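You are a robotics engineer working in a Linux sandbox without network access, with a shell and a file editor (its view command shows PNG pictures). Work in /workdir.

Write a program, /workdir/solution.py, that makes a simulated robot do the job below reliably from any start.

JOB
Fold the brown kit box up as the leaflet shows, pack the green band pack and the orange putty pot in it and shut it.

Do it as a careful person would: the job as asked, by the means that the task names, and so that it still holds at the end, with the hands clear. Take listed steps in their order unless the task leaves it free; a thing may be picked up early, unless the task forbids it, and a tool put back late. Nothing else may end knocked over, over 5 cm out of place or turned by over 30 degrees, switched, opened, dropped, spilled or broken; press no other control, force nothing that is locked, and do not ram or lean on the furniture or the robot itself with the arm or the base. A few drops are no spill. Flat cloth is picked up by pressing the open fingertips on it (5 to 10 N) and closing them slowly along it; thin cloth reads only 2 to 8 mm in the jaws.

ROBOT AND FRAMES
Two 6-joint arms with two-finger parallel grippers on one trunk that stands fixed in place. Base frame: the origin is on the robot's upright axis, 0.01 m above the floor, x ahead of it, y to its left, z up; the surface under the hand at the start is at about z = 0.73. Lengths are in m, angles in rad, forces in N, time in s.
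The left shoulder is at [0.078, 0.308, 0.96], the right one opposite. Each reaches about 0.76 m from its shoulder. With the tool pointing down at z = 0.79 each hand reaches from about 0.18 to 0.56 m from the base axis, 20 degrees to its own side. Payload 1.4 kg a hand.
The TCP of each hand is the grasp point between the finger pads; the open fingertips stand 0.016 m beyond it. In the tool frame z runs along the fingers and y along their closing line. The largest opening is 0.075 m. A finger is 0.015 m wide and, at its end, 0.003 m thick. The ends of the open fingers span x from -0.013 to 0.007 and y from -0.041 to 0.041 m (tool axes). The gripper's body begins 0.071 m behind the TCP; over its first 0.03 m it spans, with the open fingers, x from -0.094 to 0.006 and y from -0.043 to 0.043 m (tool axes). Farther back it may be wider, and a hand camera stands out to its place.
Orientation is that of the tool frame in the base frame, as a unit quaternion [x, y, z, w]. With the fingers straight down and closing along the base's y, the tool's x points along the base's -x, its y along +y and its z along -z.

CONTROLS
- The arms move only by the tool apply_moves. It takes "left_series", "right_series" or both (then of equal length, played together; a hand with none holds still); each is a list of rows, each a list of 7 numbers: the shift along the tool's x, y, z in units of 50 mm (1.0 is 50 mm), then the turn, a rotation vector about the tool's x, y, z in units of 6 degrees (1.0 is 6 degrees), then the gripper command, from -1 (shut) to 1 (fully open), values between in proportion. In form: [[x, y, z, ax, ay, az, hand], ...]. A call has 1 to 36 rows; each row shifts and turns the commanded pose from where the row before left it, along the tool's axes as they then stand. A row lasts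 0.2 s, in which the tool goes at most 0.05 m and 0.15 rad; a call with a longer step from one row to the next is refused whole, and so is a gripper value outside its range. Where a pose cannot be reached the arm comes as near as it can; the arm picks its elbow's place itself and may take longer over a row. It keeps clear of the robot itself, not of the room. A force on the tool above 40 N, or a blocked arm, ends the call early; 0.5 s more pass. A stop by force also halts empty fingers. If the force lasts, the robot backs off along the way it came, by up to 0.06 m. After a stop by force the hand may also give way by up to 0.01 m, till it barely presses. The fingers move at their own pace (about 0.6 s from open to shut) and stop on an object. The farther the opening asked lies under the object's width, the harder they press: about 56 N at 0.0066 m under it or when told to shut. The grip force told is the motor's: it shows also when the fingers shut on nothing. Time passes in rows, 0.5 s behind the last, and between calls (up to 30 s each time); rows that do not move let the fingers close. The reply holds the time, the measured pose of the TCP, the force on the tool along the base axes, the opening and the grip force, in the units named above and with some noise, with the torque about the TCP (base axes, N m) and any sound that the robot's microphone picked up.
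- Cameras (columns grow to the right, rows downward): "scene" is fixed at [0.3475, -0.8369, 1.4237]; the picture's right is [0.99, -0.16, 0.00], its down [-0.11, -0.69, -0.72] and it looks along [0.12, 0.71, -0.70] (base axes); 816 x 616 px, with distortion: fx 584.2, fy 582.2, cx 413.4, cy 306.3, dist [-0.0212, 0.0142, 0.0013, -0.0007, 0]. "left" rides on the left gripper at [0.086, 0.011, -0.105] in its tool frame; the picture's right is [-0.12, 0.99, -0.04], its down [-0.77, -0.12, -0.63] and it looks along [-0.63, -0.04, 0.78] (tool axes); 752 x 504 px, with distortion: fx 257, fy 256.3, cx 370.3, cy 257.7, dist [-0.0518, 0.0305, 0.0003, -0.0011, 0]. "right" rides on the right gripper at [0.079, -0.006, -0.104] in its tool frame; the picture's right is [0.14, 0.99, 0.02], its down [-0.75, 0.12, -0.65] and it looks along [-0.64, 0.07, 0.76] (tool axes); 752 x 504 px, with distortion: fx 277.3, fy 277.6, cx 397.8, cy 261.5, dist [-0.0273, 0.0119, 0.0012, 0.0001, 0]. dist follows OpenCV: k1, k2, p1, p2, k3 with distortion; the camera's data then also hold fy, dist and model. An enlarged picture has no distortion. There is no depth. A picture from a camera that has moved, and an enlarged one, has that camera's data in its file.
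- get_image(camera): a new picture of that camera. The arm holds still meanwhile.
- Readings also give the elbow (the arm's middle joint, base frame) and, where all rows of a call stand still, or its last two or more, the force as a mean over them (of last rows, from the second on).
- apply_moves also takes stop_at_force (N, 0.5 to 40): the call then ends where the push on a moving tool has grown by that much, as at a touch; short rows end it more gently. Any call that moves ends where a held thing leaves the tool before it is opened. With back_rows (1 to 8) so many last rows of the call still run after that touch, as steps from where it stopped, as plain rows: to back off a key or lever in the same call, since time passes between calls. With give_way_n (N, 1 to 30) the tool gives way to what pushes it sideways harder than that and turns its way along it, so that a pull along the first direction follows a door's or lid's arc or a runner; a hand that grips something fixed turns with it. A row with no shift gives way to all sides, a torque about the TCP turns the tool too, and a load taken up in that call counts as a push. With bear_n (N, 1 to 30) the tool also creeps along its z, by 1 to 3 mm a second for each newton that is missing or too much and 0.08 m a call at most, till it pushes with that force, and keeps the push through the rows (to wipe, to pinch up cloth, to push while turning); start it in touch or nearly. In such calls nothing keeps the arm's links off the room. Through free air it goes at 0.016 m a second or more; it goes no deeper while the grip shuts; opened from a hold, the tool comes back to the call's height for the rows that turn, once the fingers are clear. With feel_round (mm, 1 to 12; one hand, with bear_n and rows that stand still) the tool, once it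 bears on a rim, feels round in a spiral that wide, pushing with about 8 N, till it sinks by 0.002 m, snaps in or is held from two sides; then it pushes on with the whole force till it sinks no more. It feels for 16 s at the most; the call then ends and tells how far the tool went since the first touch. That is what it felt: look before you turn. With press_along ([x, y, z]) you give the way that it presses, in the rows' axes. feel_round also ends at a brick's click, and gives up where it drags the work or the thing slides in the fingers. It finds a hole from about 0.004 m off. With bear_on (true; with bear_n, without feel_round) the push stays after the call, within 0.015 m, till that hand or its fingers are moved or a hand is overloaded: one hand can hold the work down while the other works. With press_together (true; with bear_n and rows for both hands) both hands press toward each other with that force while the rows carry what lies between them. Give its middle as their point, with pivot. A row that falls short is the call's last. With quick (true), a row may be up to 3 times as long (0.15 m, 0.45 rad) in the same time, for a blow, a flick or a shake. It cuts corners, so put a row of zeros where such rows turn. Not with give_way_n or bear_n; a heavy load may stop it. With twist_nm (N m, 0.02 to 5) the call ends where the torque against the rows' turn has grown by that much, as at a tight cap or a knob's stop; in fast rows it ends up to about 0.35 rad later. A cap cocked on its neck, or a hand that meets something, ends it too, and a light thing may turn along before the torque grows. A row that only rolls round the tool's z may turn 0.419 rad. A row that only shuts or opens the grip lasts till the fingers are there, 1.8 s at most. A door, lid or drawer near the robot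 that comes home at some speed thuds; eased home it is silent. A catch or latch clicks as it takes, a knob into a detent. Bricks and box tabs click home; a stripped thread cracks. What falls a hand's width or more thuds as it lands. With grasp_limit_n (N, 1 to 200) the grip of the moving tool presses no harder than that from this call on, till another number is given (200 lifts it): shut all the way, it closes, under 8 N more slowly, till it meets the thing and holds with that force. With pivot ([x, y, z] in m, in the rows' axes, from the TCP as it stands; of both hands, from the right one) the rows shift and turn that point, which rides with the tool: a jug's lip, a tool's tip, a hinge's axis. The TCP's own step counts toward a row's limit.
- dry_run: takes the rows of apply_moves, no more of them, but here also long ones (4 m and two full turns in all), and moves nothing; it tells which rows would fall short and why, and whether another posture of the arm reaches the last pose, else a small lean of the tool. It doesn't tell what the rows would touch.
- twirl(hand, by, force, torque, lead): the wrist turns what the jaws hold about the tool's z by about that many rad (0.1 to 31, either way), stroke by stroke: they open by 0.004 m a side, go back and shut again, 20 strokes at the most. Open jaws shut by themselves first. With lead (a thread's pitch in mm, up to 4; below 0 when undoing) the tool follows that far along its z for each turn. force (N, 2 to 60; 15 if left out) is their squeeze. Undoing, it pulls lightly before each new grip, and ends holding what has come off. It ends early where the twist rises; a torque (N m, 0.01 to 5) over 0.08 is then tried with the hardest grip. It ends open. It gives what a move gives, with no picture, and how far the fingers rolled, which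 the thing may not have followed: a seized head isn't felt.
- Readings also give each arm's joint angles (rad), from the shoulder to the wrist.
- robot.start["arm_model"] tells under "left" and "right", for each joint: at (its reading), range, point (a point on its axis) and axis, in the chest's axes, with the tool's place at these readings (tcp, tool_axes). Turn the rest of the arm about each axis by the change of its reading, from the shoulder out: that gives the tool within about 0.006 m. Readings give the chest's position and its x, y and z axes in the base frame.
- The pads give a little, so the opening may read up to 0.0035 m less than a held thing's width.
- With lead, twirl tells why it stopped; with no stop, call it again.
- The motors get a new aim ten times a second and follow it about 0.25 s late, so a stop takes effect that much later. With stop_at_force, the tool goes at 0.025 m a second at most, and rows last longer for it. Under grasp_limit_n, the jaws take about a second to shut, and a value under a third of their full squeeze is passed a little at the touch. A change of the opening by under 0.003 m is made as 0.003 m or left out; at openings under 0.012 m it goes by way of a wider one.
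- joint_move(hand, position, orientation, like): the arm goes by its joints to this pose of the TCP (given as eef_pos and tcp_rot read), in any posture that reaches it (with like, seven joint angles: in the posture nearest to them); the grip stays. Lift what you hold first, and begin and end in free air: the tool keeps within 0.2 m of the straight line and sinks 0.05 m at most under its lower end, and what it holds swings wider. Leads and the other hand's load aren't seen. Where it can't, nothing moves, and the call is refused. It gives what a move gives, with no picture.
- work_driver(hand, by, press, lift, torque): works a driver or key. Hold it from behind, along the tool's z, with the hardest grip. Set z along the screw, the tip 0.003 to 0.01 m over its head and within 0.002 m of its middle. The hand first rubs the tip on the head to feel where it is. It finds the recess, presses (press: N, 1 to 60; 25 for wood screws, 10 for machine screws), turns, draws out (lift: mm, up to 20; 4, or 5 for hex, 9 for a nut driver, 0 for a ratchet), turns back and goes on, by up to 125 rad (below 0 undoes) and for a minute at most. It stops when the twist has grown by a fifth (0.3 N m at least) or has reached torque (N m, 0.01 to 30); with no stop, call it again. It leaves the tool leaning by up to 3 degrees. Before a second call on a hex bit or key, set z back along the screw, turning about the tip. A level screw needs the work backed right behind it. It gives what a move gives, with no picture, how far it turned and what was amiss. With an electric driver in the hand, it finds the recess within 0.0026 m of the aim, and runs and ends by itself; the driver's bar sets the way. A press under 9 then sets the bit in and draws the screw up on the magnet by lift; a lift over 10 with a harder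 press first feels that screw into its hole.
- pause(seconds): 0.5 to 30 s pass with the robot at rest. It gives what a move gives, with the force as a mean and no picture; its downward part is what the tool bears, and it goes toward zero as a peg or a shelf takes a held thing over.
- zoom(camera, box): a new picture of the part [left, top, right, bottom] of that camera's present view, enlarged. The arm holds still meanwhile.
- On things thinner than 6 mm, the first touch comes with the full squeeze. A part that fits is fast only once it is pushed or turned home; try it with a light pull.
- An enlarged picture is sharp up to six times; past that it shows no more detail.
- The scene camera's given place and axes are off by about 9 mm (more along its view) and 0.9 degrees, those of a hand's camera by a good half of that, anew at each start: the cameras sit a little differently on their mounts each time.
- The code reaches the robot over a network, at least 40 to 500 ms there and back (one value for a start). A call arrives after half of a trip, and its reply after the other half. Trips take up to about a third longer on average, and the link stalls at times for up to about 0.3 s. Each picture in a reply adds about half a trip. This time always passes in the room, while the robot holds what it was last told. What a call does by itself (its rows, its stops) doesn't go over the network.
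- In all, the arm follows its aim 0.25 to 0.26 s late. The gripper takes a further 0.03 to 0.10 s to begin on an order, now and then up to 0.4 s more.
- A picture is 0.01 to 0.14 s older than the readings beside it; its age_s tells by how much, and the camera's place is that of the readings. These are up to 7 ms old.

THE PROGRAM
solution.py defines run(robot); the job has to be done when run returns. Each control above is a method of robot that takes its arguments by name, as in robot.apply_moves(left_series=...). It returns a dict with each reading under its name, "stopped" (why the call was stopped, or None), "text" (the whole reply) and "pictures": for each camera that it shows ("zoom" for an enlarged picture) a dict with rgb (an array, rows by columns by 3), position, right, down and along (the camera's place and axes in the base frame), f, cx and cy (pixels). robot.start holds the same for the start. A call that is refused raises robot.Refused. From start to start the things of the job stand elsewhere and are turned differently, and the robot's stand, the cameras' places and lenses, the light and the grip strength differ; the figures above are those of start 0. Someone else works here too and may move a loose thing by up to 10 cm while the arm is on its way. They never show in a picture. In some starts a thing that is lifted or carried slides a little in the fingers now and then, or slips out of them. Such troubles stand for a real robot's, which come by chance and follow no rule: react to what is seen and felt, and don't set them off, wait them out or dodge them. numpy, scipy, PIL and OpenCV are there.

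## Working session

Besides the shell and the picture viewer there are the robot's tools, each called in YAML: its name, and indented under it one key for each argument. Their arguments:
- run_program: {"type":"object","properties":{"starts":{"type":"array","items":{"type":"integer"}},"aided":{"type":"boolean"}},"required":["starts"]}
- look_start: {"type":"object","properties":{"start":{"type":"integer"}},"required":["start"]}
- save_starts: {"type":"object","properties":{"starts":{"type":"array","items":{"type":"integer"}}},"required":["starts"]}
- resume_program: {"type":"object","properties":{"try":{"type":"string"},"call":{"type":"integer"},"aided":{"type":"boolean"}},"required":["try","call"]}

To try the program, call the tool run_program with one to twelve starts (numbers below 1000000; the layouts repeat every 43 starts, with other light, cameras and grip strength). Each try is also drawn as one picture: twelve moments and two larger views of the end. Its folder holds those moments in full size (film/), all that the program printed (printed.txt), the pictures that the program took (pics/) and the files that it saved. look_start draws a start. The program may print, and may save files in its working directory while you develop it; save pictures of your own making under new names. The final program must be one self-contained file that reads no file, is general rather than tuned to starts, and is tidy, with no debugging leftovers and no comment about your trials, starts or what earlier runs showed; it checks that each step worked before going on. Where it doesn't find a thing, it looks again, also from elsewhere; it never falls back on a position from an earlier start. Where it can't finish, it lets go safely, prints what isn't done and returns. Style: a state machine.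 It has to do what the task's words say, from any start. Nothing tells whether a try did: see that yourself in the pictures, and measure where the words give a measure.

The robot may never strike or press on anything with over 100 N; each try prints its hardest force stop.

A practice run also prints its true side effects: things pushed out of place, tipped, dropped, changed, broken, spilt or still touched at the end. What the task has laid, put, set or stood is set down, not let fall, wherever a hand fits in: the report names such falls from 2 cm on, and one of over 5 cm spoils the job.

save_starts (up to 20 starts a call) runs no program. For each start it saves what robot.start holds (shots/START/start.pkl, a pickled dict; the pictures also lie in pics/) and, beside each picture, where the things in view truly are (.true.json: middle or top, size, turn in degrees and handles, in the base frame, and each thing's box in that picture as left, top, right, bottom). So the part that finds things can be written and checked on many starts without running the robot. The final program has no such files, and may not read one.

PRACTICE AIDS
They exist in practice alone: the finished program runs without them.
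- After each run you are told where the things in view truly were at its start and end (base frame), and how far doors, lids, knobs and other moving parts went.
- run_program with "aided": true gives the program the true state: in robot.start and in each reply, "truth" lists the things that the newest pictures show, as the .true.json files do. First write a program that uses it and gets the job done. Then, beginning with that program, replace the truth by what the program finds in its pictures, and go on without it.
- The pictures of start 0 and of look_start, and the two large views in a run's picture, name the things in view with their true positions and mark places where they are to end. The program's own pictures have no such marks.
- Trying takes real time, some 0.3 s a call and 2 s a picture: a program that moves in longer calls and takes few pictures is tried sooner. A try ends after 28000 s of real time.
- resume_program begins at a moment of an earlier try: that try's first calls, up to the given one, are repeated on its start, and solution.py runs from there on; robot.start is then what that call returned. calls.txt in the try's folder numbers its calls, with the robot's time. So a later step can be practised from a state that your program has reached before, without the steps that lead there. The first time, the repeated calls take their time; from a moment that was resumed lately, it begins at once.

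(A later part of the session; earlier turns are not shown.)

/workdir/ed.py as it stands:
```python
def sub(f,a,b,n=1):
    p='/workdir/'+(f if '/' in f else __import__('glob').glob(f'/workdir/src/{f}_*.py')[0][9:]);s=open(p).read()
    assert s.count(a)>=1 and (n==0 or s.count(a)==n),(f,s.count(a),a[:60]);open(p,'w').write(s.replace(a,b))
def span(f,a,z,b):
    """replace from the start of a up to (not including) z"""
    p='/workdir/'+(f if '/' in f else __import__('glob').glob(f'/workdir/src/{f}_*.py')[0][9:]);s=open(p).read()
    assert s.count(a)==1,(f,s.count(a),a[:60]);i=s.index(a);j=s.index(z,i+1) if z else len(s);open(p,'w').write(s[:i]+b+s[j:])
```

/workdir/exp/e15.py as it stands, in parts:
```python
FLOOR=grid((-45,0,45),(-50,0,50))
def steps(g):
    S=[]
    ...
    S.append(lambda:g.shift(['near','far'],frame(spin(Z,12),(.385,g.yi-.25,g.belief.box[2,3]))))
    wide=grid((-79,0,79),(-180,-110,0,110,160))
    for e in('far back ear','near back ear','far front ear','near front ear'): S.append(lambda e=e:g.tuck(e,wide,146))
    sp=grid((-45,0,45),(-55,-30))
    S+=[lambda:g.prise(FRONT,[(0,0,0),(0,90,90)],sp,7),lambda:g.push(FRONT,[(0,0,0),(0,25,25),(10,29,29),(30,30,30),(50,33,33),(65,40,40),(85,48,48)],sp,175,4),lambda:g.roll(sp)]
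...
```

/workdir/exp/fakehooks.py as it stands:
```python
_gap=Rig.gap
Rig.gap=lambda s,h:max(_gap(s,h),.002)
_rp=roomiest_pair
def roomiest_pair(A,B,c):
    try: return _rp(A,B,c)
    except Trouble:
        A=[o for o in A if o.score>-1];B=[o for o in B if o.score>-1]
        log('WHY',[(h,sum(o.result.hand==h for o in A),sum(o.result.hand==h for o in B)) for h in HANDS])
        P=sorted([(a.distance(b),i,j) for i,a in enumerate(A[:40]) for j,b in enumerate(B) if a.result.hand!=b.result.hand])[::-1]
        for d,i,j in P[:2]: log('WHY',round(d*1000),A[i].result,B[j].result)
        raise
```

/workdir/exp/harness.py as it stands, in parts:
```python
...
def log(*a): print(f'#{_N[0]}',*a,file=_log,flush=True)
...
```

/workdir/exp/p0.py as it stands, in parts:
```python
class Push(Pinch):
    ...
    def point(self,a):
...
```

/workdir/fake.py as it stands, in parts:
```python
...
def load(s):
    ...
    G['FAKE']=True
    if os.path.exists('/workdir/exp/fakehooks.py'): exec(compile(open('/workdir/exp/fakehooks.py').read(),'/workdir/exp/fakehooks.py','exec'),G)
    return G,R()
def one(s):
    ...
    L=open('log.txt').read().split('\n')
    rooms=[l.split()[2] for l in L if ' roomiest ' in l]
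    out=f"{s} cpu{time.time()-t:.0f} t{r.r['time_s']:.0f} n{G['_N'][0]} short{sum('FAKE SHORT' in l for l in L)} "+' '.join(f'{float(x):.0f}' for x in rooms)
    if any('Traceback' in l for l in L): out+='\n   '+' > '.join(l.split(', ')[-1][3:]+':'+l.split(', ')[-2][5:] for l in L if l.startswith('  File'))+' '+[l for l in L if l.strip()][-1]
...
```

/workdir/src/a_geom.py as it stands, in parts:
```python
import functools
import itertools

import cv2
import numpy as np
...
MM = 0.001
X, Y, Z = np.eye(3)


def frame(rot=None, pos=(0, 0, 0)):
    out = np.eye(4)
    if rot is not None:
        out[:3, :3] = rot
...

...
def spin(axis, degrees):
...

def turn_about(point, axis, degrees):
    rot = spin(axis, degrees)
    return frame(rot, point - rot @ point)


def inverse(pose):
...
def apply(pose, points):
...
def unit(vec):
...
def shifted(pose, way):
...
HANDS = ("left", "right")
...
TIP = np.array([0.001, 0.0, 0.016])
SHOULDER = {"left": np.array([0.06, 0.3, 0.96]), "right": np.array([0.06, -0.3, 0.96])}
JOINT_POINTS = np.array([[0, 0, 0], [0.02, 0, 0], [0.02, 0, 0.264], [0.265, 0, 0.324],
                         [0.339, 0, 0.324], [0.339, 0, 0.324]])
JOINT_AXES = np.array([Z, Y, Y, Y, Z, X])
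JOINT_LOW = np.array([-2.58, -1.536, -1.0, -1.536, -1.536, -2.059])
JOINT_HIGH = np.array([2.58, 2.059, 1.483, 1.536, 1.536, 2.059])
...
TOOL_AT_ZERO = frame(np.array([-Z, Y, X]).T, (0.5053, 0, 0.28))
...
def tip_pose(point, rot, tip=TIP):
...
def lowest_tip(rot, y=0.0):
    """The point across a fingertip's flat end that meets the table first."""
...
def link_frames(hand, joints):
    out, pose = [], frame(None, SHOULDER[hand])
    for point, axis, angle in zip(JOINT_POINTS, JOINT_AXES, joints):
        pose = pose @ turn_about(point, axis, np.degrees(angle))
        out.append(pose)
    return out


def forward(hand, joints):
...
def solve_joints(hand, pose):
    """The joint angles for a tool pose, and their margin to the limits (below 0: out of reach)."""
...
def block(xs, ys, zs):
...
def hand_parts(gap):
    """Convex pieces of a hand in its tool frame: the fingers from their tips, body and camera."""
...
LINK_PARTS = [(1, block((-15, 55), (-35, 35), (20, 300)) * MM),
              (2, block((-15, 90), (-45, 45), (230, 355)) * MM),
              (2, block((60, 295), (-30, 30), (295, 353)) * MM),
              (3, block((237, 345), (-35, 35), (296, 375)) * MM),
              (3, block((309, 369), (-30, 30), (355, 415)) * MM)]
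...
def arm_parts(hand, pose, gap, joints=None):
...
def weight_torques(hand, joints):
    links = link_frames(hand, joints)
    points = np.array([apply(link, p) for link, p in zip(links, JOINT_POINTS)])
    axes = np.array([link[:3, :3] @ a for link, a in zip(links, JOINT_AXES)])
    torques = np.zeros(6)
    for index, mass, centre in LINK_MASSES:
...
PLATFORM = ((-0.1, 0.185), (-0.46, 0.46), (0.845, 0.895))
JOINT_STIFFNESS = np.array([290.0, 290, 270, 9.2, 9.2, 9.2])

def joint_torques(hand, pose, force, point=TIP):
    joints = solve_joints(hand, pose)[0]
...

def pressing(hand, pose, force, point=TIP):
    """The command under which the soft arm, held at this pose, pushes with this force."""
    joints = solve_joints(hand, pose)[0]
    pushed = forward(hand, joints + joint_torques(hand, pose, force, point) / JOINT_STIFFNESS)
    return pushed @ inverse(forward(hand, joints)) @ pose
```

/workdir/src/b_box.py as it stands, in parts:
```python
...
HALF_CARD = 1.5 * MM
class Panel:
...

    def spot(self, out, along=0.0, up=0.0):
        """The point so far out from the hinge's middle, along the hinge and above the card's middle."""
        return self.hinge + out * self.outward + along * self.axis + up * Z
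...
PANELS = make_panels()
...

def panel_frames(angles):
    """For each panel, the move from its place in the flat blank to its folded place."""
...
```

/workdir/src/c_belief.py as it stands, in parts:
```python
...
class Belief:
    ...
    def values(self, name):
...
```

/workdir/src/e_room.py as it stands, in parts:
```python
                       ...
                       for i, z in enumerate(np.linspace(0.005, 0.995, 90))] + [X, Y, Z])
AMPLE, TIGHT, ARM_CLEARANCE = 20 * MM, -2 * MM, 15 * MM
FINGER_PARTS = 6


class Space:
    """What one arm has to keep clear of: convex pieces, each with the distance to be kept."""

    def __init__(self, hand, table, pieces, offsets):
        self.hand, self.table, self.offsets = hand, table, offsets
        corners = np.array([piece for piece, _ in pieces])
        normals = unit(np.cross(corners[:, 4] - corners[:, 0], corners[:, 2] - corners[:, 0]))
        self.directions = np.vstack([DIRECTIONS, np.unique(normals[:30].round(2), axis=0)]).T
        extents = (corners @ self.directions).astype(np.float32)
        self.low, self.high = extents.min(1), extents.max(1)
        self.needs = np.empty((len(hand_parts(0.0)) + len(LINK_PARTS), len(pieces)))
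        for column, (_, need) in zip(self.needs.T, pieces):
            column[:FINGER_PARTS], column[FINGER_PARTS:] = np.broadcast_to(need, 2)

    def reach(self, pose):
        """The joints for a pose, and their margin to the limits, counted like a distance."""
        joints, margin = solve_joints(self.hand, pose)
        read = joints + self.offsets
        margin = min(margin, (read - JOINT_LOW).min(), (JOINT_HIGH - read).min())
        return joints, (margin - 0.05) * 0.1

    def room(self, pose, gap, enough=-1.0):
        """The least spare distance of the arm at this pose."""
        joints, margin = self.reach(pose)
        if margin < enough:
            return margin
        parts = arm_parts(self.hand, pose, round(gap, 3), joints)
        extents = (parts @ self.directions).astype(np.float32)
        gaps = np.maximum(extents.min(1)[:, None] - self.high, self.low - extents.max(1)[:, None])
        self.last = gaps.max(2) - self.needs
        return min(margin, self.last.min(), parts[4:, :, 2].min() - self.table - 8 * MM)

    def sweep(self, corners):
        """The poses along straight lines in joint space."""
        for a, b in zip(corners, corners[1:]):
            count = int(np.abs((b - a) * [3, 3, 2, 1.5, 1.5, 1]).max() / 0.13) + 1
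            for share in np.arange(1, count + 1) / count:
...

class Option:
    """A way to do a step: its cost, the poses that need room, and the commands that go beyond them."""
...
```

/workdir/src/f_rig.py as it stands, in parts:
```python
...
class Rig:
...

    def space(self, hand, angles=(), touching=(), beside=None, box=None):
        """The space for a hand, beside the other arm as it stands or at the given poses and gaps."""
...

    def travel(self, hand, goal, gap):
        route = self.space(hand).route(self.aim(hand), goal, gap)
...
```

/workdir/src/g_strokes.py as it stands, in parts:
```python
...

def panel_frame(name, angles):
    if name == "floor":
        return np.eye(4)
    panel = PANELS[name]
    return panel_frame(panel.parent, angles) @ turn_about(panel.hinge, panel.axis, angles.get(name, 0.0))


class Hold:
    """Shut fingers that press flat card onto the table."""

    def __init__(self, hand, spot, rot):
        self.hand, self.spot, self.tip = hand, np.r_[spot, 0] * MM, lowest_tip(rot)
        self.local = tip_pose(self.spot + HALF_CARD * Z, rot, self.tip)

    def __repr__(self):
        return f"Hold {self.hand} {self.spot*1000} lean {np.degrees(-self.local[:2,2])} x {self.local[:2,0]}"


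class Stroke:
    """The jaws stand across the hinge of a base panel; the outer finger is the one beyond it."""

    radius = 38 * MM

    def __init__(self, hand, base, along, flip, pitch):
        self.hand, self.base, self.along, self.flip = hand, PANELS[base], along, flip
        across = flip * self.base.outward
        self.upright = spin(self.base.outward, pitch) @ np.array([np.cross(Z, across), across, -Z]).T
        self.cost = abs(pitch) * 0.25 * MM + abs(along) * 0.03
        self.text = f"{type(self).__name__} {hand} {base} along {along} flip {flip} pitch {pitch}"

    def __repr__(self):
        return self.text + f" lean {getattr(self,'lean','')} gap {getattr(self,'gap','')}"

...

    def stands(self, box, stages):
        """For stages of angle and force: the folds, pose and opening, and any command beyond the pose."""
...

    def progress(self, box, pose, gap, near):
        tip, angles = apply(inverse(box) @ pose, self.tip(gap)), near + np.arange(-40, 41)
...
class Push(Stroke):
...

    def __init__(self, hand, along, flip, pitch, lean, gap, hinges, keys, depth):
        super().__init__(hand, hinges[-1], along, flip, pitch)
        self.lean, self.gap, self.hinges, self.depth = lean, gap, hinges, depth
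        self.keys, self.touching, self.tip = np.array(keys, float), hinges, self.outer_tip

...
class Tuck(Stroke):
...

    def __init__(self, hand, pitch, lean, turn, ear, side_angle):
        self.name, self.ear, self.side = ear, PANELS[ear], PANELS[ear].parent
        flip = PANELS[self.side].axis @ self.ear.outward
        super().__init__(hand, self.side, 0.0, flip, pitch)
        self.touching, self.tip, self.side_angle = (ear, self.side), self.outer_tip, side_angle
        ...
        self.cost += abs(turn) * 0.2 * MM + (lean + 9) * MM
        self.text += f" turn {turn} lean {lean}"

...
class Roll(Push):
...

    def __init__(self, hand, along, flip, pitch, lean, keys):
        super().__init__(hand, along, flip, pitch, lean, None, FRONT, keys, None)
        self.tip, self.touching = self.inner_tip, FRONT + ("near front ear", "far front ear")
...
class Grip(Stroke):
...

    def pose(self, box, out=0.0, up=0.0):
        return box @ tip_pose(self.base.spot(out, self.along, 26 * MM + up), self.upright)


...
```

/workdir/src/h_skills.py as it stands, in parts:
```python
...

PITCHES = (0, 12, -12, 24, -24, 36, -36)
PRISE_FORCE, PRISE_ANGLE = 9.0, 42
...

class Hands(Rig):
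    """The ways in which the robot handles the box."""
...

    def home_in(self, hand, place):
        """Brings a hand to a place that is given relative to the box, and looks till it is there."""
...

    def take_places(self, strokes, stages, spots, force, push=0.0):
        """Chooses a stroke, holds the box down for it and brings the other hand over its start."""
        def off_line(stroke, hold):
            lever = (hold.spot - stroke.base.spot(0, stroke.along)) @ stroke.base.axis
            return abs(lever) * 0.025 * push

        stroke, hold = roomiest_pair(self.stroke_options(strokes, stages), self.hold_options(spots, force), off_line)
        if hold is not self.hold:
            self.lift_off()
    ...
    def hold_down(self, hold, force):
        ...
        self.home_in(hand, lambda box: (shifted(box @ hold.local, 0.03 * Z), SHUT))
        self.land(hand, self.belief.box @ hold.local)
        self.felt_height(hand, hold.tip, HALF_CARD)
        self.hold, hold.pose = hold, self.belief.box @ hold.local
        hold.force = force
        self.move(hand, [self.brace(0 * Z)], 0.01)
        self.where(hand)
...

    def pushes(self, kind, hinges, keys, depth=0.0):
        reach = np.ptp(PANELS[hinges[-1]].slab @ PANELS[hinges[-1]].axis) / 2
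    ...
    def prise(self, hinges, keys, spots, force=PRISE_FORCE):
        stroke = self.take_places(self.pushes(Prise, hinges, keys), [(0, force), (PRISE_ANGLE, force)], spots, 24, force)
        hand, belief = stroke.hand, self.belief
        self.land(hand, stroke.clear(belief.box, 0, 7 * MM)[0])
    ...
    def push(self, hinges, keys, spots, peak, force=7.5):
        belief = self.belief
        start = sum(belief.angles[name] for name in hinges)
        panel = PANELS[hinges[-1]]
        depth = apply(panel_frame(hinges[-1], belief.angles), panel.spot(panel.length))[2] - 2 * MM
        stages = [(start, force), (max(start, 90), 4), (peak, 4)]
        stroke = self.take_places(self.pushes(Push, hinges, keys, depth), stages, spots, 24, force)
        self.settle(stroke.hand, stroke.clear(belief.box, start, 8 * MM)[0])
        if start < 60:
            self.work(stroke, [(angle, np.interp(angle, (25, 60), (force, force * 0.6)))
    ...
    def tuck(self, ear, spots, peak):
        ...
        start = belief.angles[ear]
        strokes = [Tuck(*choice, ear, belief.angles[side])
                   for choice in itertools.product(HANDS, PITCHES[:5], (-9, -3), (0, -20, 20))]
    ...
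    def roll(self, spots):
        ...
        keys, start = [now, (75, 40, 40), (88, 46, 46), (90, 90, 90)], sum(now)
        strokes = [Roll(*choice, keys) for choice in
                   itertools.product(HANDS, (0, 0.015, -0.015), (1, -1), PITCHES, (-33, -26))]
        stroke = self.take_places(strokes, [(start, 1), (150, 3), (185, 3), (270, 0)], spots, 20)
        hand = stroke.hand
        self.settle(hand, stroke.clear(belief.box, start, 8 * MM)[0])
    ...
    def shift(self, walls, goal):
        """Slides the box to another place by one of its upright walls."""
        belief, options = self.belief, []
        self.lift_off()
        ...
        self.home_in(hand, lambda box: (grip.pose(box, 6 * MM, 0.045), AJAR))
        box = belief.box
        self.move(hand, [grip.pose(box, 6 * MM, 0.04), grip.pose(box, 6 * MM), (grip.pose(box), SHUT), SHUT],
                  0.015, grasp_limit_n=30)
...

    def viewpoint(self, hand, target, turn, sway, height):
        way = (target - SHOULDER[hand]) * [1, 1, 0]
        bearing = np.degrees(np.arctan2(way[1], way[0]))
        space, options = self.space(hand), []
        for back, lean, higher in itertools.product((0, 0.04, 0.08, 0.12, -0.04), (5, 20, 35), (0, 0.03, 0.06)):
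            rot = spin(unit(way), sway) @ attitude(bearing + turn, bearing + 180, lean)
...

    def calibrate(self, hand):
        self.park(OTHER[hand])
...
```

```bash
cd /workdir && python3 - <<'E'
from ed import *
sub('a','''def turn_about(point, axis, degrees):
    rot = spin(axis, degrees)
    return frame(rot, point - rot @ point)
''','''def cross(a, b):
    return a[..., [1, 2, 0]] * b[..., [2, 0, 1]] - a[..., [2, 0, 1]] * b[..., [1, 2, 0]]


def pivot(point, axis):
    """The constant, cosine and sine terms of a turn about an axis through a point."""
    full, quarter, half = (frame(rot, point - rot @ point) for rot in (spin(axis, a) for a in (0, 90, 180)))
    return np.stack([full + half, full - half, 2 * quarter - full - half], -1) / 2


def turned(terms, radians):
    return terms @ (1.0, math.cos(radians), math.sin(radians))
''')
sub('a','import itertools\n','import itertools\nimport math\n')
sub('a','''    out = np.eye(4)
    if rot''','''    out = IDENTITY.copy()
    if rot''')
sub('a','X, Y, Z = np.eye(3)\n','X, Y, Z = np.eye(3)\nIDENTITY = np.eye(4)\n')
sub('a','JOINT_LOW =','JOINT_PIVOTS = [pivot(*joint) for joint in zip(JOINT_POINTS, JOINT_AXES)]\nJOINT_LOW =')
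sub('a','''    for point, axis, angle in zip(JOINT_POINTS, JOINT_AXES, joints):
        pose = pose @ turn_about(point, axis, np.degrees(angle))
        out.append(pose)
    return out
''','''    for terms, angle in zip(JOINT_PIVOTS, joints):
        pose = pose @ turned(terms, angle)
        out.append(pose)
    return np.array(out)


def joint_lines(links):
    """A point on each joint's axis, and its direction."""
    points, axes = (np.einsum("nij,nj->ni", links[:, :3, :3], v) for v in (JOINT_POINTS, JOINT_AXES))
    return points + links[:, :3, 3], axes
''')
sub('a','''    points = np.array([apply(link, p) for link, p in zip(links, JOINT_POINTS)])
    axes = np.array([link[:3, :3] @ a for link, a in zip(links, JOINT_AXES)])
''','''    points, axes = joint_lines(links)
''')
span('a','def joint_torques(',None,'''def pressing(hand, pose, force, point=TIP):
    """The command under which the soft arm, held at this pose, pushes with this force."""
    joints = solve_joints(hand, pose)[0]
    links = link_frames(hand, joints)
    points, axes = joint_lines(links)
    torques = cross(axes, apply(pose, point) - points) @ force
    return forward(hand, joints + torques / JOINT_STIFFNESS) @ inverse(links[-1] @ TOOL_AT_ZERO) @ pose
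''')
sub('b','''
    def spot(self''','''        self.pivot = pivot(self.hinge, self.axis)

    def spot(self''')
span('b','def panel_frames(',None,'''def panel_frame(name, angles):
    """The move from a panel's place in the flat blank to its folded place."""
    if name == "floor":
        return IDENTITY
    panel = PANELS[name]
    return panel_frame(panel.parent, angles) @ turned(panel.pivot, math.radians(angles.get(name, 0.0)))


def panel_frames(angles):
    return {name: panel_frame(name, angles) for name in PANELS}
''')
span('g','def panel_frame(name','class Hold:','')
span('e','AMPLE, TIGHT','    def sweep(','''AMPLE, TIGHT, ARM_CLEARANCE = 20 * MM, -2 * MM, 15 * MM
HOPELESS = -40 * MM
FINGER_PARTS = 6


def extents(parts, directions):
    along = parts.transpose(1, 0, 2).astype(np.float32) @ directions
    return along.min(0), along.max(0)


def distances(these, those):
    """The gaps between two sets of convex pieces that are given by their extents."""
    return np.maximum(these[0][:, None] - those[1], those[0] - these[1][:, None]).max(2)


class Space:
    """What one arm has to keep clear of: the box, and convex pieces with the distances to be kept."""

    def __init__(self, hand, offsets, box, angles, pieces, touching):
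        self.hand, self.offsets, self.box, self.angles, self.touching = hand, offsets, box, angles, touching
        self.directions = np.vstack([DIRECTIONS, box[:3, :2].T]).T.astype(np.float32)
        self.pieces = extents(np.array([piece for piece, _ in pieces]), self.directions)
        self.needs = np.array([np.broadcast_to(need, 2) for _, need in pieces]).T
        self.folded = functools.lru_cache(50)(self.fold)

    def fold(self, changes):
        """The extents of all pieces with the box so folded, and the distances that each arm part keeps."""
        frames = panel_frames({**self.angles, **dict(changes)})
        slabs = np.array([apply(self.box @ frames[name], panel.slab) for name, panel in PANELS.items()])
        fingers = [-1 if name in self.touching or pose[2, 2] > 0.99 > 100 * pose[2, 3] else 2 * MM
                   for name, pose in frames.items()]
        needs = np.c_[[fingers, [2 * MM] * len(PANELS)], self.needs]
        others = len(hand_parts(0.0)) + len(LINK_PARTS) - FINGER_PARTS
        return (np.concatenate([extents(slabs, self.directions), self.pieces], 1),
                np.repeat(needs, (FINGER_PARTS, others), 0))

    def reach(self, pose):
        """The joints for a pose, and their margin to the limits, counted like a distance."""
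        joints, margin = solve_joints(self.hand, pose)
        read = joints + self.offsets
        margin = min(margin, (read - JOINT_LOW).min(), (JOINT_HIGH - read).min())
        return joints, (margin - 0.05) * 0.1

    def room(self, pose, gap, angles=()):
        """The least spare distance of the arm at this pose."""
        joints, margin = self.reach(pose)
        if margin < HOPELESS:
            return margin
        parts = arm_parts(self.hand, pose, round(gap, 3), joints)
        pieces, needs = self.folded(tuple(dict(angles).items()))
        self.last = distances(extents(parts, self.directions), pieces) - needs
        return min(margin, self.last.min(), parts[4:, :, 2].min() - self.box[2, 3] - 6 * MM)

''')
span('e','class Option:',None,'''def worry(room):
    return max(AMPLE - room, 0) ** 2 / AMPLE


class Option:
    """One way to use a hand: a plan that is made from numbers between bounds, and the room that it has.

    The plan's stands are the space, pose, opening and folds at which it needs room, and any command
    that goes beyond the pose.
    """

    def __init__(self, family, shares):
        make, bounds, stands = self.family = family
        self.shares = np.clip(shares, 0, 1)
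        self.plan = make(*(low + share * (high - low) for (low, high), share in zip(bounds, self.shares)))
        self.poses, rooms = [], []
        for space, pose, gap, angles, *commands in stands(self.plan):
            rooms += [space.room(pose, gap, angles)] + [space.reach(c)[1] + 4 * MM for c in commands]
            self.poses += [(p, round(gap, 3)) for p in (pose, *commands)]
            if min(rooms) < HOPELESS:
                break
        self.room = min(rooms)
        self.cost = self.plan.cost + 0.7 * worry(self.room) + 0.3 * np.mean([worry(room) for room in rooms])

    @classmethod
    def drawn(cls, family, chance):
        return cls(family, chance.normal(0.5, 0.3, len(family[1])))

    def varied(self, chance):
        count = len(self.shares)
        change = chance.normal(0, chance.choice([0.03, 0.08, 0.25]), count) * (chance.random(count) < 0.6)
        return Option(self.family, self.shares + change)

    @functools.cached_property
    def extents(self):
        parts = np.concatenate([arm_parts(self.plan.hand, *pose) for pose in self.poses])
        return extents(parts, DIRECTIONS.T.astype(np.float32))


class Team:
    """An option for one hand, or one for each hand."""

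    def __init__(self, options, pair_cost):
        self.options, self.pair_cost = options, pair_cost
        self.room = min(option.room for option in options)
        self.cost = sum(option.cost for option in options)
        if len(options) == 2:
            apart = distances(*(option.extents for option in options)).min() - ARM_CLEARANCE
            self.room = min(self.room, apart)
            self.cost += worry(apart) + pair_cost(*(option.plan for option in options))

    def improved(self, steps, chance):
        best = self
        for step in range(steps):
            options, index = list(best.options), -1 if step % 3 else 0
            options[index] = options[index].varied(chance)
            if sum(option.cost for option in options) < best.cost:
                best = min(best, Team(options, self.pair_cost), key=cost_of)
        return best


def cost_of(candidate):
    return candidate.cost


def best_team(firsts, seconds=(), pair_cost=None, seed=0):
    """Searches families of options, for one hand or for two, for the most room at the least cost."""
    chance = np.random.default_rng(seed)

    def draw(families, count, kept):
        options = (sorted((Option.drawn(family, chance) for _ in range(count if family[1] else 1)), key=cost_of)
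                   for family in families)
        return [option for drawn in options for option in drawn[:kept] if option.room > HOPELESS]

    teams = [[option] for option in draw(firsts, 14, 3)]
    if seconds:
        teams = [team + [option] for option in draw(seconds, 200, 25) for team in teams
                 if option.plan.hand != team[0].plan.hand]
    teams = [Team(options, pair_cost) for options in teams]
    for kept, steps in ((12, 6), (4, 18), (1, 45)):
        teams = [team.improved(steps * len(team.options), chance) for team in sorted(teams, key=cost_of)[:kept]]
    return teams[0] if teams else None


def roomiest(*search):
    """The plans of the best team that has room."""
    for seed in range(4):
        team = best_team(*search, seed=seed)
        if team and team.room > TIGHT:
            log('roomiest', round(team.room * 1000, 1), round(team.cost * 1000), *(o.plan for o in team.options))
            return [option.plan for option in team.options]
    log('WHY', team and (round(team.room * 1000, 1), [(round(o.room * 1000), o.plan) for o in team.options]))
    raise Trouble("the hands have no room for the next step")
''')
span('f','    def space(self','    def travel(','''    def space(self, hand, touching=(), alone=False, box=None):
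        """The space for an arm: beside the other one as it stands, or alone."""
        other = OTHER[hand]
        pieces = [(block(*PLATFORM), 10 * MM), *self.obstacles.values()]
        if not alone:
            pieces += [(part, ARM_CLEARANCE) for part in arm_parts(other, self.pose(other), self.gap(other))]
        offsets = solve_joints(hand, self.read(hand))[0] - solve_joints(hand, self.pose(hand))[0]
        return Space(hand, offsets, self.belief.box if box is None else box, self.belief.angles, pieces, touching)

''')
span('g','class Hold:','class Stroke:','''class Hold:
    """Shut fingers that press flat card onto the table."""

    touching = ()

    def __init__(self, hand, force, x, y, yaw, lean_x, lean_y):
        rot = spin((-lean_y, lean_x, 0), 1) @ attitude(yaw)
        self.hand, self.force, self.spot, self.tip = hand, force, np.array([x, y, 0]), lowest_tip(rot)
        self.local = tip_pose(self.spot + HALF_CARD * Z, rot, self.tip)
        self.cost = (lean_x ** 2 + lean_y ** 2) / 160 * MM

    def __repr__(self):
        return f"Hold {self.hand} {(self.spot[:2]*1000).round()} lean {np.degrees(-self.local[:2,2]).round()} x {self.local[:2,0]}"

    def hover(self, box):
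        return shifted(box @ self.local, 0.03 * Z), SHUT

    def stands(self, box):
        yield box @ self.local, SHUT, (), pressing(self.hand, box @ self.local, -self.force * Z, self.tip)
        yield *self.hover(box), ()


''')
sub('g','''        self.cost = abs(pitch) * 0.25 * MM + abs(along) * 0.03
        self.text = f"{type(self).__name__} {hand} {base} along {along} flip {flip} pitch {pitch}"
''','''        self.cost = pitch ** 2 / 130 * MM + abs(along) * 0.03
        self.text = f"{type(self).__name__} {hand} {base} at{along*1000:.0f} f{flip:.0f} p{pitch:.0f}"
''')
sub('g','''self.text + f" lean {getattr(self,'lean','')} gap {getattr(self,'gap','')}"''','''self.text + f" g{(getattr(self,'gap',0) or 0)*1000:.0f}"''')
span('g','    def stands(self, box, stages):','    def progress(','''    def stands(self, box):
        for angle, force in self.stages:
            yield *self.clear(box, angle, 0), self.angles(angle), self.command(box, angle, force)[0]
        for up in (0, 0.035):
            yield *self.hover(box, up), self.angles(self.stages[0][0])

    def hover(self, box, up=0.035):
        return self.clear(box, self.stages[0][0], 8 * MM, up)

''')
sub('g','''    def __init__(self, hand, base, along, flip, pitch):
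        self.hand, self.base, self.along, self.flip = hand, PANELS[base], along, flip''','''    def __init__(self, stages, base, hand, flip, pitch, along):
        self.stages, self.base, self.hand, self.flip, self.along = stages, PANELS[base], hand, flip, along''')
sub('g','''    def __init__(self, hand, along, flip, pitch, lean, gap, hinges, keys, depth):
        super().__init__(hand, hinges[-1], along, flip, pitch)''','''    def __init__(self, stages, hinges, keys, depth, hand, flip, pitch, along, gap, lean=-7):
        super().__init__(stages, hinges[-1], hand, flip, pitch, along)''')
sub('g','''    def __init__(self, hand, pitch, lean, turn, ear, side_angle):''','''    def __init__(self, stages, ear, side_angle, hand, pitch, lean, turn):''')
sub('g','super().__init__(hand, self.side, 0.0, flip, pitch)','super().__init__(stages, self.side, hand, flip, pitch, 0.0)')
sub('g','f" turn {turn} lean {lean}"','f" t{turn:.0f} l{lean:.0f}"')
sub('g','''    def __init__(self, hand, along, flip, pitch, lean, keys):
        super().__init__(hand, along, flip, pitch, lean, None, FRONT, keys, None)''','''    def __init__(self, stages, keys, hand, flip, pitch, along, lean):
        super().__init__(stages, FRONT, keys, None, hand, flip, pitch, along, None, lean)''')
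sub('g','''    def pose(self, box, out=0.0, up=0.0):
        return box @ tip_pose(self.base.spot(out, self.along, 26 * MM + up), self.upright)
''','''    def __init__(self, wall, hand, flip, pitch, along):
        super().__init__((), wall, hand, flip, pitch, along)
        self.touching = (wall,)

    def pose(self, box, out=0.0, up=0.0):
        return box @ tip_pose(self.base.spot(out, self.along, 26 * MM + up), self.upright)

    def hover(self, box, up=0.045):
        return self.pose(box, 6 * MM, up), AJAR

    def stands(self, box):
        return [(*self.hover(box, up), ()) for up in (0, 0.045)]
''')
span('h','PITCHES = (','    def home_in(','''PITCH = (-38, 38)
SIGNS = (1, -1)
PRISE_FORCE, PRISE_ANGLE = 9.0, 42
ELASTIC = 11.5


class Hands(Rig):
    """The ways in which the robot handles the box."""

    keep = 0.64

    def families(self, kind, given, choices, bounds, boxes=None):
        """The families of plans of a kind: one for each combination of the choices."""
        boxes = [self.belief.box] if boxes is None else boxes

        @functools.lru_cache
        def spaces(hand, touching):
            return [self.space(hand, touching, True, box) for box in boxes]

        def stands(plan):
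            return ((space, *stand) for space in spaces(plan.hand, plan.touching) for stand in plan.stands(space.box))

        return [(functools.partial(kind, *given, *choice), bounds, stands) for choice in itertools.product(*choices)]

    def holds(self, area, force):
        """The ways to hold the box down within an area, given in mm, among them the present hold."""
        area, found = np.array(area) * MM, []
        for hand in HANDS:
            way = area.mean(1) - apply(inverse(self.belief.box), SHOULDER[hand])[:2]
            bearing = np.degrees(np.arctan2(way[1], way[0]))
            lean = -unit(way) * np.interp(np.linalg.norm(way), (0.42, 0.65), (0, 30))
            bounds = [*area, (bearing - 120, bearing + 120), *((mid - 35, mid + 35) for mid in lean)]
            found += self.families(Hold, (hand, force), [], bounds)
        if self.hold and (np.abs(self.hold.spot[:2] - area.mean(1)) < np.ptp(area, axis=1) / 2 + MM).all():
            self.hold.cost, self.hold.force = -5 * MM, force
            found += self.families(lambda: self.hold, (), [], [])
        return found

''')
span('h','    def take_places(','        self.land(hand, self.belief.box @ hold.local)','''    def take_places(self, strokes, area, force):
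        """Chooses a stroke, holds the box down for it and brings the other hand over its start."""
        stroke, hold = roomiest(strokes, self.holds(area, force), off_line)
        if hold is not self.hold:
            self.lift_off()
            self.hold_down(hold)
        self.home_in(stroke.hand, stroke.hover)
        return stroke

    def hold_down(self, hold):
        hand = hold.hand
        self.park(OTHER[hand])
        self.home_in(hand, hold.hover)
''')
sub('h','        hold.force = force\n','')
sub('h','''class Hands(Rig):''','''def off_line(stroke, hold):
    """The cost of the turning moment that a stroke's first push has about the holding fingers."""
    return abs((hold.spot - stroke.base.spot(0, stroke.along)) @ stroke.base.axis) * 0.025 * stroke.pushes


class Hands(Rig):''')
sub('g','''    radius = 38 * MM
''','''    radius = 38 * MM
    pushes = 0.0
''')
sub('g','''        self.keys, self.touching,''','''        self.pushes = stages[0][1]
        self.keys, self.touching,''')
span('h','    def pushes(self','        hand, belief = stroke.hand','''    def pushes(self, kind, stages, hinges, keys, depth=0.0):
        panel = PANELS[hinges[-1]]
        edge = [(p - panel.hinge) @ panel.axis for p in panel.outline
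                if (p - panel.hinge) @ panel.outward > panel.length - MM]
        along = (-0.015, 0.015) if hinges == FRONT else (min(edge) + 18 * MM, max(edge) - 18 * MM)
        return self.families(kind, (stages, hinges, keys, depth), [HANDS, SIGNS], [PITCH, along, (AJAR, OPEN)])

    def prise(self, hinges, keys, spots, force=PRISE_FORCE):
        stroke = self.take_places(self.pushes(Prise, [(0, force), (PRISE_ANGLE, force)], hinges, keys), spots, 24)
''')
sub('h','self.pushes(Push, hinges, keys, depth), stages, spots, 24, force)','self.pushes(Push, stages, hinges, keys, depth), spots, 24)')
span('h','        strokes = [Tuck(','        self.settle(stroke.hand, stroke.clear(belief.box, start, 8 * MM)[0])\n        self.work(stroke, [(angle, 1.5)','''        stages = [(start, 1), (max(start, 45), 2), (95, 1.5), (peak, 1.5)]
        strokes = self.families(Tuck, (stages, ear, belief.angles[side]), [HANDS], [(-25, 25), (-9, -2), (-20, 30)])
        stroke = self.take_places(strokes, spots, 12)
''')
span('h','        strokes = [Roll(','        hand = stroke.hand','''        strokes = self.families(Roll, ([(start, 1), (150, 3), (185, 3), (270, 0)], keys), [HANDS, SIGNS],
                                [PITCH, (-0.015, 0.015), (-33, -26)])
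        stroke = self.take_places(strokes, spots, 20)
''')
span('h','        belief, options = self.belief, []','        box = belief.box\n        self.move(hand, [grip.pose','''        belief = self.belief
        self.lift_off()
        grip, = roomiest(self.families(Grip, (), [walls, HANDS, SIGNS], [PITCH, (-0.04, 0.04)], [belief.box, goal]))
        hand = grip.hand
        self.park(OTHER[hand])
        self.home_in(hand, grip.hover)
''')
span('h','    def viewpoint(','    def calibrate(','''    def viewpoint(self, hand, target, turn, sway, height):
        peer, = roomiest(self.families(Peer, (hand, target, turn, sway, height), [], [(-0.05, 0.15), (5, 38), (0, 0.08)]))
        return peer.pose

''')
sub('g','''class Stroke:''','''class Peer:
    """An open hand that shows its camera a target from above."""

    touching = ()

    def __init__(self, hand, target, turn, sway, height, back, lean, higher):
        way = unit((target - SHOULDER[hand]) * [1, 1, 0])
        bearing = np.degrees(np.arctan2(way[1], way[0]))
        rot = spin(way, sway) @ attitude(bearing + turn, bearing + 180, lean)
        self.hand, self.pose = hand, tip_pose(target - way * back + (height + higher) * Z, rot)
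        self.cost = (abs(back) + higher) / 10 + lean * 0.1 * MM

    def __repr__(self):
        return "Peer"

    def stands(self, box):
        return [(self.pose, OPEN, ())]


class Stroke:''')
sub('exp/e15.py',"FLOOR=grid((-45,0,45),(-50,0,50))","FLOOR=((-65,65),(-65,65))")
sub('exp/e15.py',"grid((-79,0,79),(-180,-110,0,110,160))","((-76,76),(-200,170))")
sub('exp/e15.py',"grid((-45,0,45),(-55,-30))","((-65,65),(-65,0))")
open('exp/fakehooks.py','w').write('_gap=Rig.gap\nRig.gap=lambda s,h:max(_gap(s,h),.002)\n')
sub('./fake.py',"rooms=[l.split()[2] for","rooms=[l.split()[2:4] for")
sub('./fake.py',"f'{float(x):.0f}' for x in rooms","f'{float(x):.0f}/{c}' for x,c in rooms[6:]")
E
./mk exp/e15.py && python3 fake.py 0 && grep " roomiest " tmp/fake0/log.txt | cut -c1-200 | tail -12
```

```text
0 cpu29 t461 n209 short0 18/11 17/1 17/16 14/7 34/0 19/1 20/0 7/21 13/8 13/2 3/33 6/13
#8 roomiest 17.7 11 Prise right far at-34 f1 p9 g42 Hold left [-30.  37.] lean [-1. 35.] x [0.8 0.5]
#21 roomiest 16.7 1 Push right far at-9 f1 p1 g40 Hold left [-30.  37.] lean [-1. 35.] x [0.8 0.5]
#33 roomiest 17.4 16 Prise right near at-19 f-1 p-10 g66 Hold left [24. 22.] lean [-2. 27.] x [-0.7  0.6]
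#46 roomiest 14.4 7 Push right near at-15 f-1 p-20 g40 Hold left [24. 22.] lean [-2. 27.] x [-0.7  0.6]
#59 roomiest 34.4 0 Grip right far at0 f-1 p-0 g0
#65 roomiest 19.0 1 Tuck right far at0 f1 p11 t0 l-9 g0 Hold left [ 14. 130.] lean [-4. -2.] x [-0.6 -0.8]
#85 roomiest 20.1 0 Tuck right near at0 f-1 p1 t0 l-9 g0 Hold left [-29. 165.] lean [ 3. -0.] x [-0.7  0.7]
#105 roomiest 7.4 21 Tuck right far at0 f-1 p25 t-1 l-6 g0 Hold left [-49. 124.] lean [-12.  15.] x [0.1 1. ]
#125 roomiest 12.9 8 Tuck right near at0 f1 p-18 t13 l-9 g0 Hold left [ 69. 161.] lean [9. 3.] x [-0.8  0.6]
#146 roomiest 13.4 2 Prise left inner at-6 f1 p2 g59 Hold right [ -6. -24.] lean [-3.  4.] x [-1.   0.2]
#160 roomiest 3.0 33 Push left inner at-11 f-1 p-13 g42 Hold right [ 41. -38.] lean [ -3. -15.] x [-0.7 -0.7]
#183 roomiest 5.5 13 Roll left inner at-14 f-1 p-12 g0 Hold right [-20. -49.] lean [ -5. -16.] x [-0.9 -0.4]
```

run_program:
  starts: [0]
  aided: true

```text
start 0: the program ran to its end; ended at 563 s after 309 calls; force stops 0; side effects: kit box is still touched; picture: runs/030_start0/film.png
truly, at the start (base frame, m): brown kit box middle [0.387, -0.178, 0.732], turned -168.0 degrees; green band pack middle [0.556, 0.026, 0.749], turned 94.0 degrees; brown kit box inside top [0.388, -0.18, 0.733], turned -168.0 degrees; orange putty pot middle [0.591, -0.101, 0.752], turned 96.0 degrees; blue lead middle [0.452, 0.393, 0.743]; brown kit box right side middle [0.272, -0.202, 0.732], turned to -0.0 degrees (shut 90.0, open 0.0); red lead middle [0.452, 0.361, 0.743]; brown kit box back wall middle [0.409, -0.284, 0.732], turned to 0.0 degrees (shut 90.0, open 0.0); brown kit box right back ear middle [0.294, -0.307, 0.732], turned to -0.0 degrees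 (shut 90.0, open 0.0); black lead middle [0.453, 0.33, 0.743]; brown kit box front wall middle [0.366, -0.072, 0.732], turned to 0.1 degrees (shut 90.0, open 0.0); brown kit box right front ear middle [0.25, -0.097, 0.732], turned to 0.1 degrees (shut 90.0, open 0.0); blue plug middle [0.223, 0.39, 0.747], turned 90.0 degrees; red plug middle [0.224, 0.359, 0.747], turned -88.0 degrees; yellow lead middle [0.453, 0.299, 0.743]; brown kit box wall top middle [0.36, -0.043, 0.732], turned to 0.0 degrees (shut 90.0, open 0.0)
truly, at the end (base frame, m): brown kit box middle [0.391, -0.158, 0.732], turned -168.0 degrees; green band pack middle [0.556, 0.026, 0.749], turned 94.0 degrees; brown kit box inside top [0.392, -0.16, 0.733], turned -168.0 degrees; orange putty pot middle [0.591, -0.101, 0.752], turned 96.0 degrees; brown kit box back wall middle [0.413, -0.264, 0.732], turned to 0.1 degrees (shut 90.0, open 0.0); brown kit box right back ear middle [0.332, -0.253, 0.768], turned to 85.3 degrees (shut 90.0, open 0.0); brown kit box left back ear middle [0.483, -0.222, 0.768], turned to 83.4 degrees (shut 90.0, open 0.0); brown kit box right front ear middle [0.3, -0.095, 0.768], turned to 86.3 degrees (shut 90.0, open 0.0); brown kit box front wall middle [0.369, -0.052, 0.732], turned to -0.0 degrees (shut 90.0, open 0.0); brown kit box left front ear middle [0.45, -0.066, 0.768], turned to 89.7 degrees (shut 90.0, open 0.0); brown kit box right side middle [0.29, -0.179, 0.755], turned to 63.5 degrees (shut 90.0, open 0.0); brown kit box wall top middle [0.363, -0.023, 0.732], turned to 9.0 degrees (shut 90.0, open 0.0); brown kit box left side middle [0.492, -0.137, 0.756], turned to 64.6 degrees (shut 90.0, open 0.0); brown kit box inner wall middle [0.357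, 0.006, 0.736], turned to -1.0 degrees (shut 90.0, open 0.0); brown kit box lid middle [0.434, -0.365, 0.732], turned to 0.3 degrees (shut 90.0, open 0.0); brown kit box right lid wing middle [0.33, -0.39, 0.732], turned to 0.2 degrees (shut 90.0, open 0.0)
truly, parts that move: brown kit box right side turns from 90 (shut) to 0 (open) degrees: -0 at the start, -0 to 133.4 on the way, 63.5 at the end; brown kit box back wall turns from 90 (shut) to 0 (open) degrees: 0 at the start, -2.1 to 0.5 on the way, 0.1 at the end; brown kit box right back ear turns from 90 (shut) to 0 (open) degrees: -0 at the start, -0 to 147.1 on the way, 85.3 at the end; brown kit box front wall turns from 90 (shut) to 0 (open) degrees: 0.1 at the start, -2 to 12.6 on the way, -0 at the end; brown kit box right front ear turns from 90 (shut) to 0 (open) degrees: 0.1 at the start, 0 to 155.3 on the way, 86.3 at the end; brown kit box wall top turns from 90 (shut) to 0 (open) degrees: 0 at the start, -0.2 to 12.6 on the way, 9 at the end; brown kit box right lid wing turns from 90 (shut) to 0 (open) degrees: -0 at the start, -0 to 0.2 on the way, 0.2 at the end; brown kit box inner wall turns from 90 (shut) to 0 (open) degrees: 0 at the start, -3.3 to 11.7 on the way, -1 at the end
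```

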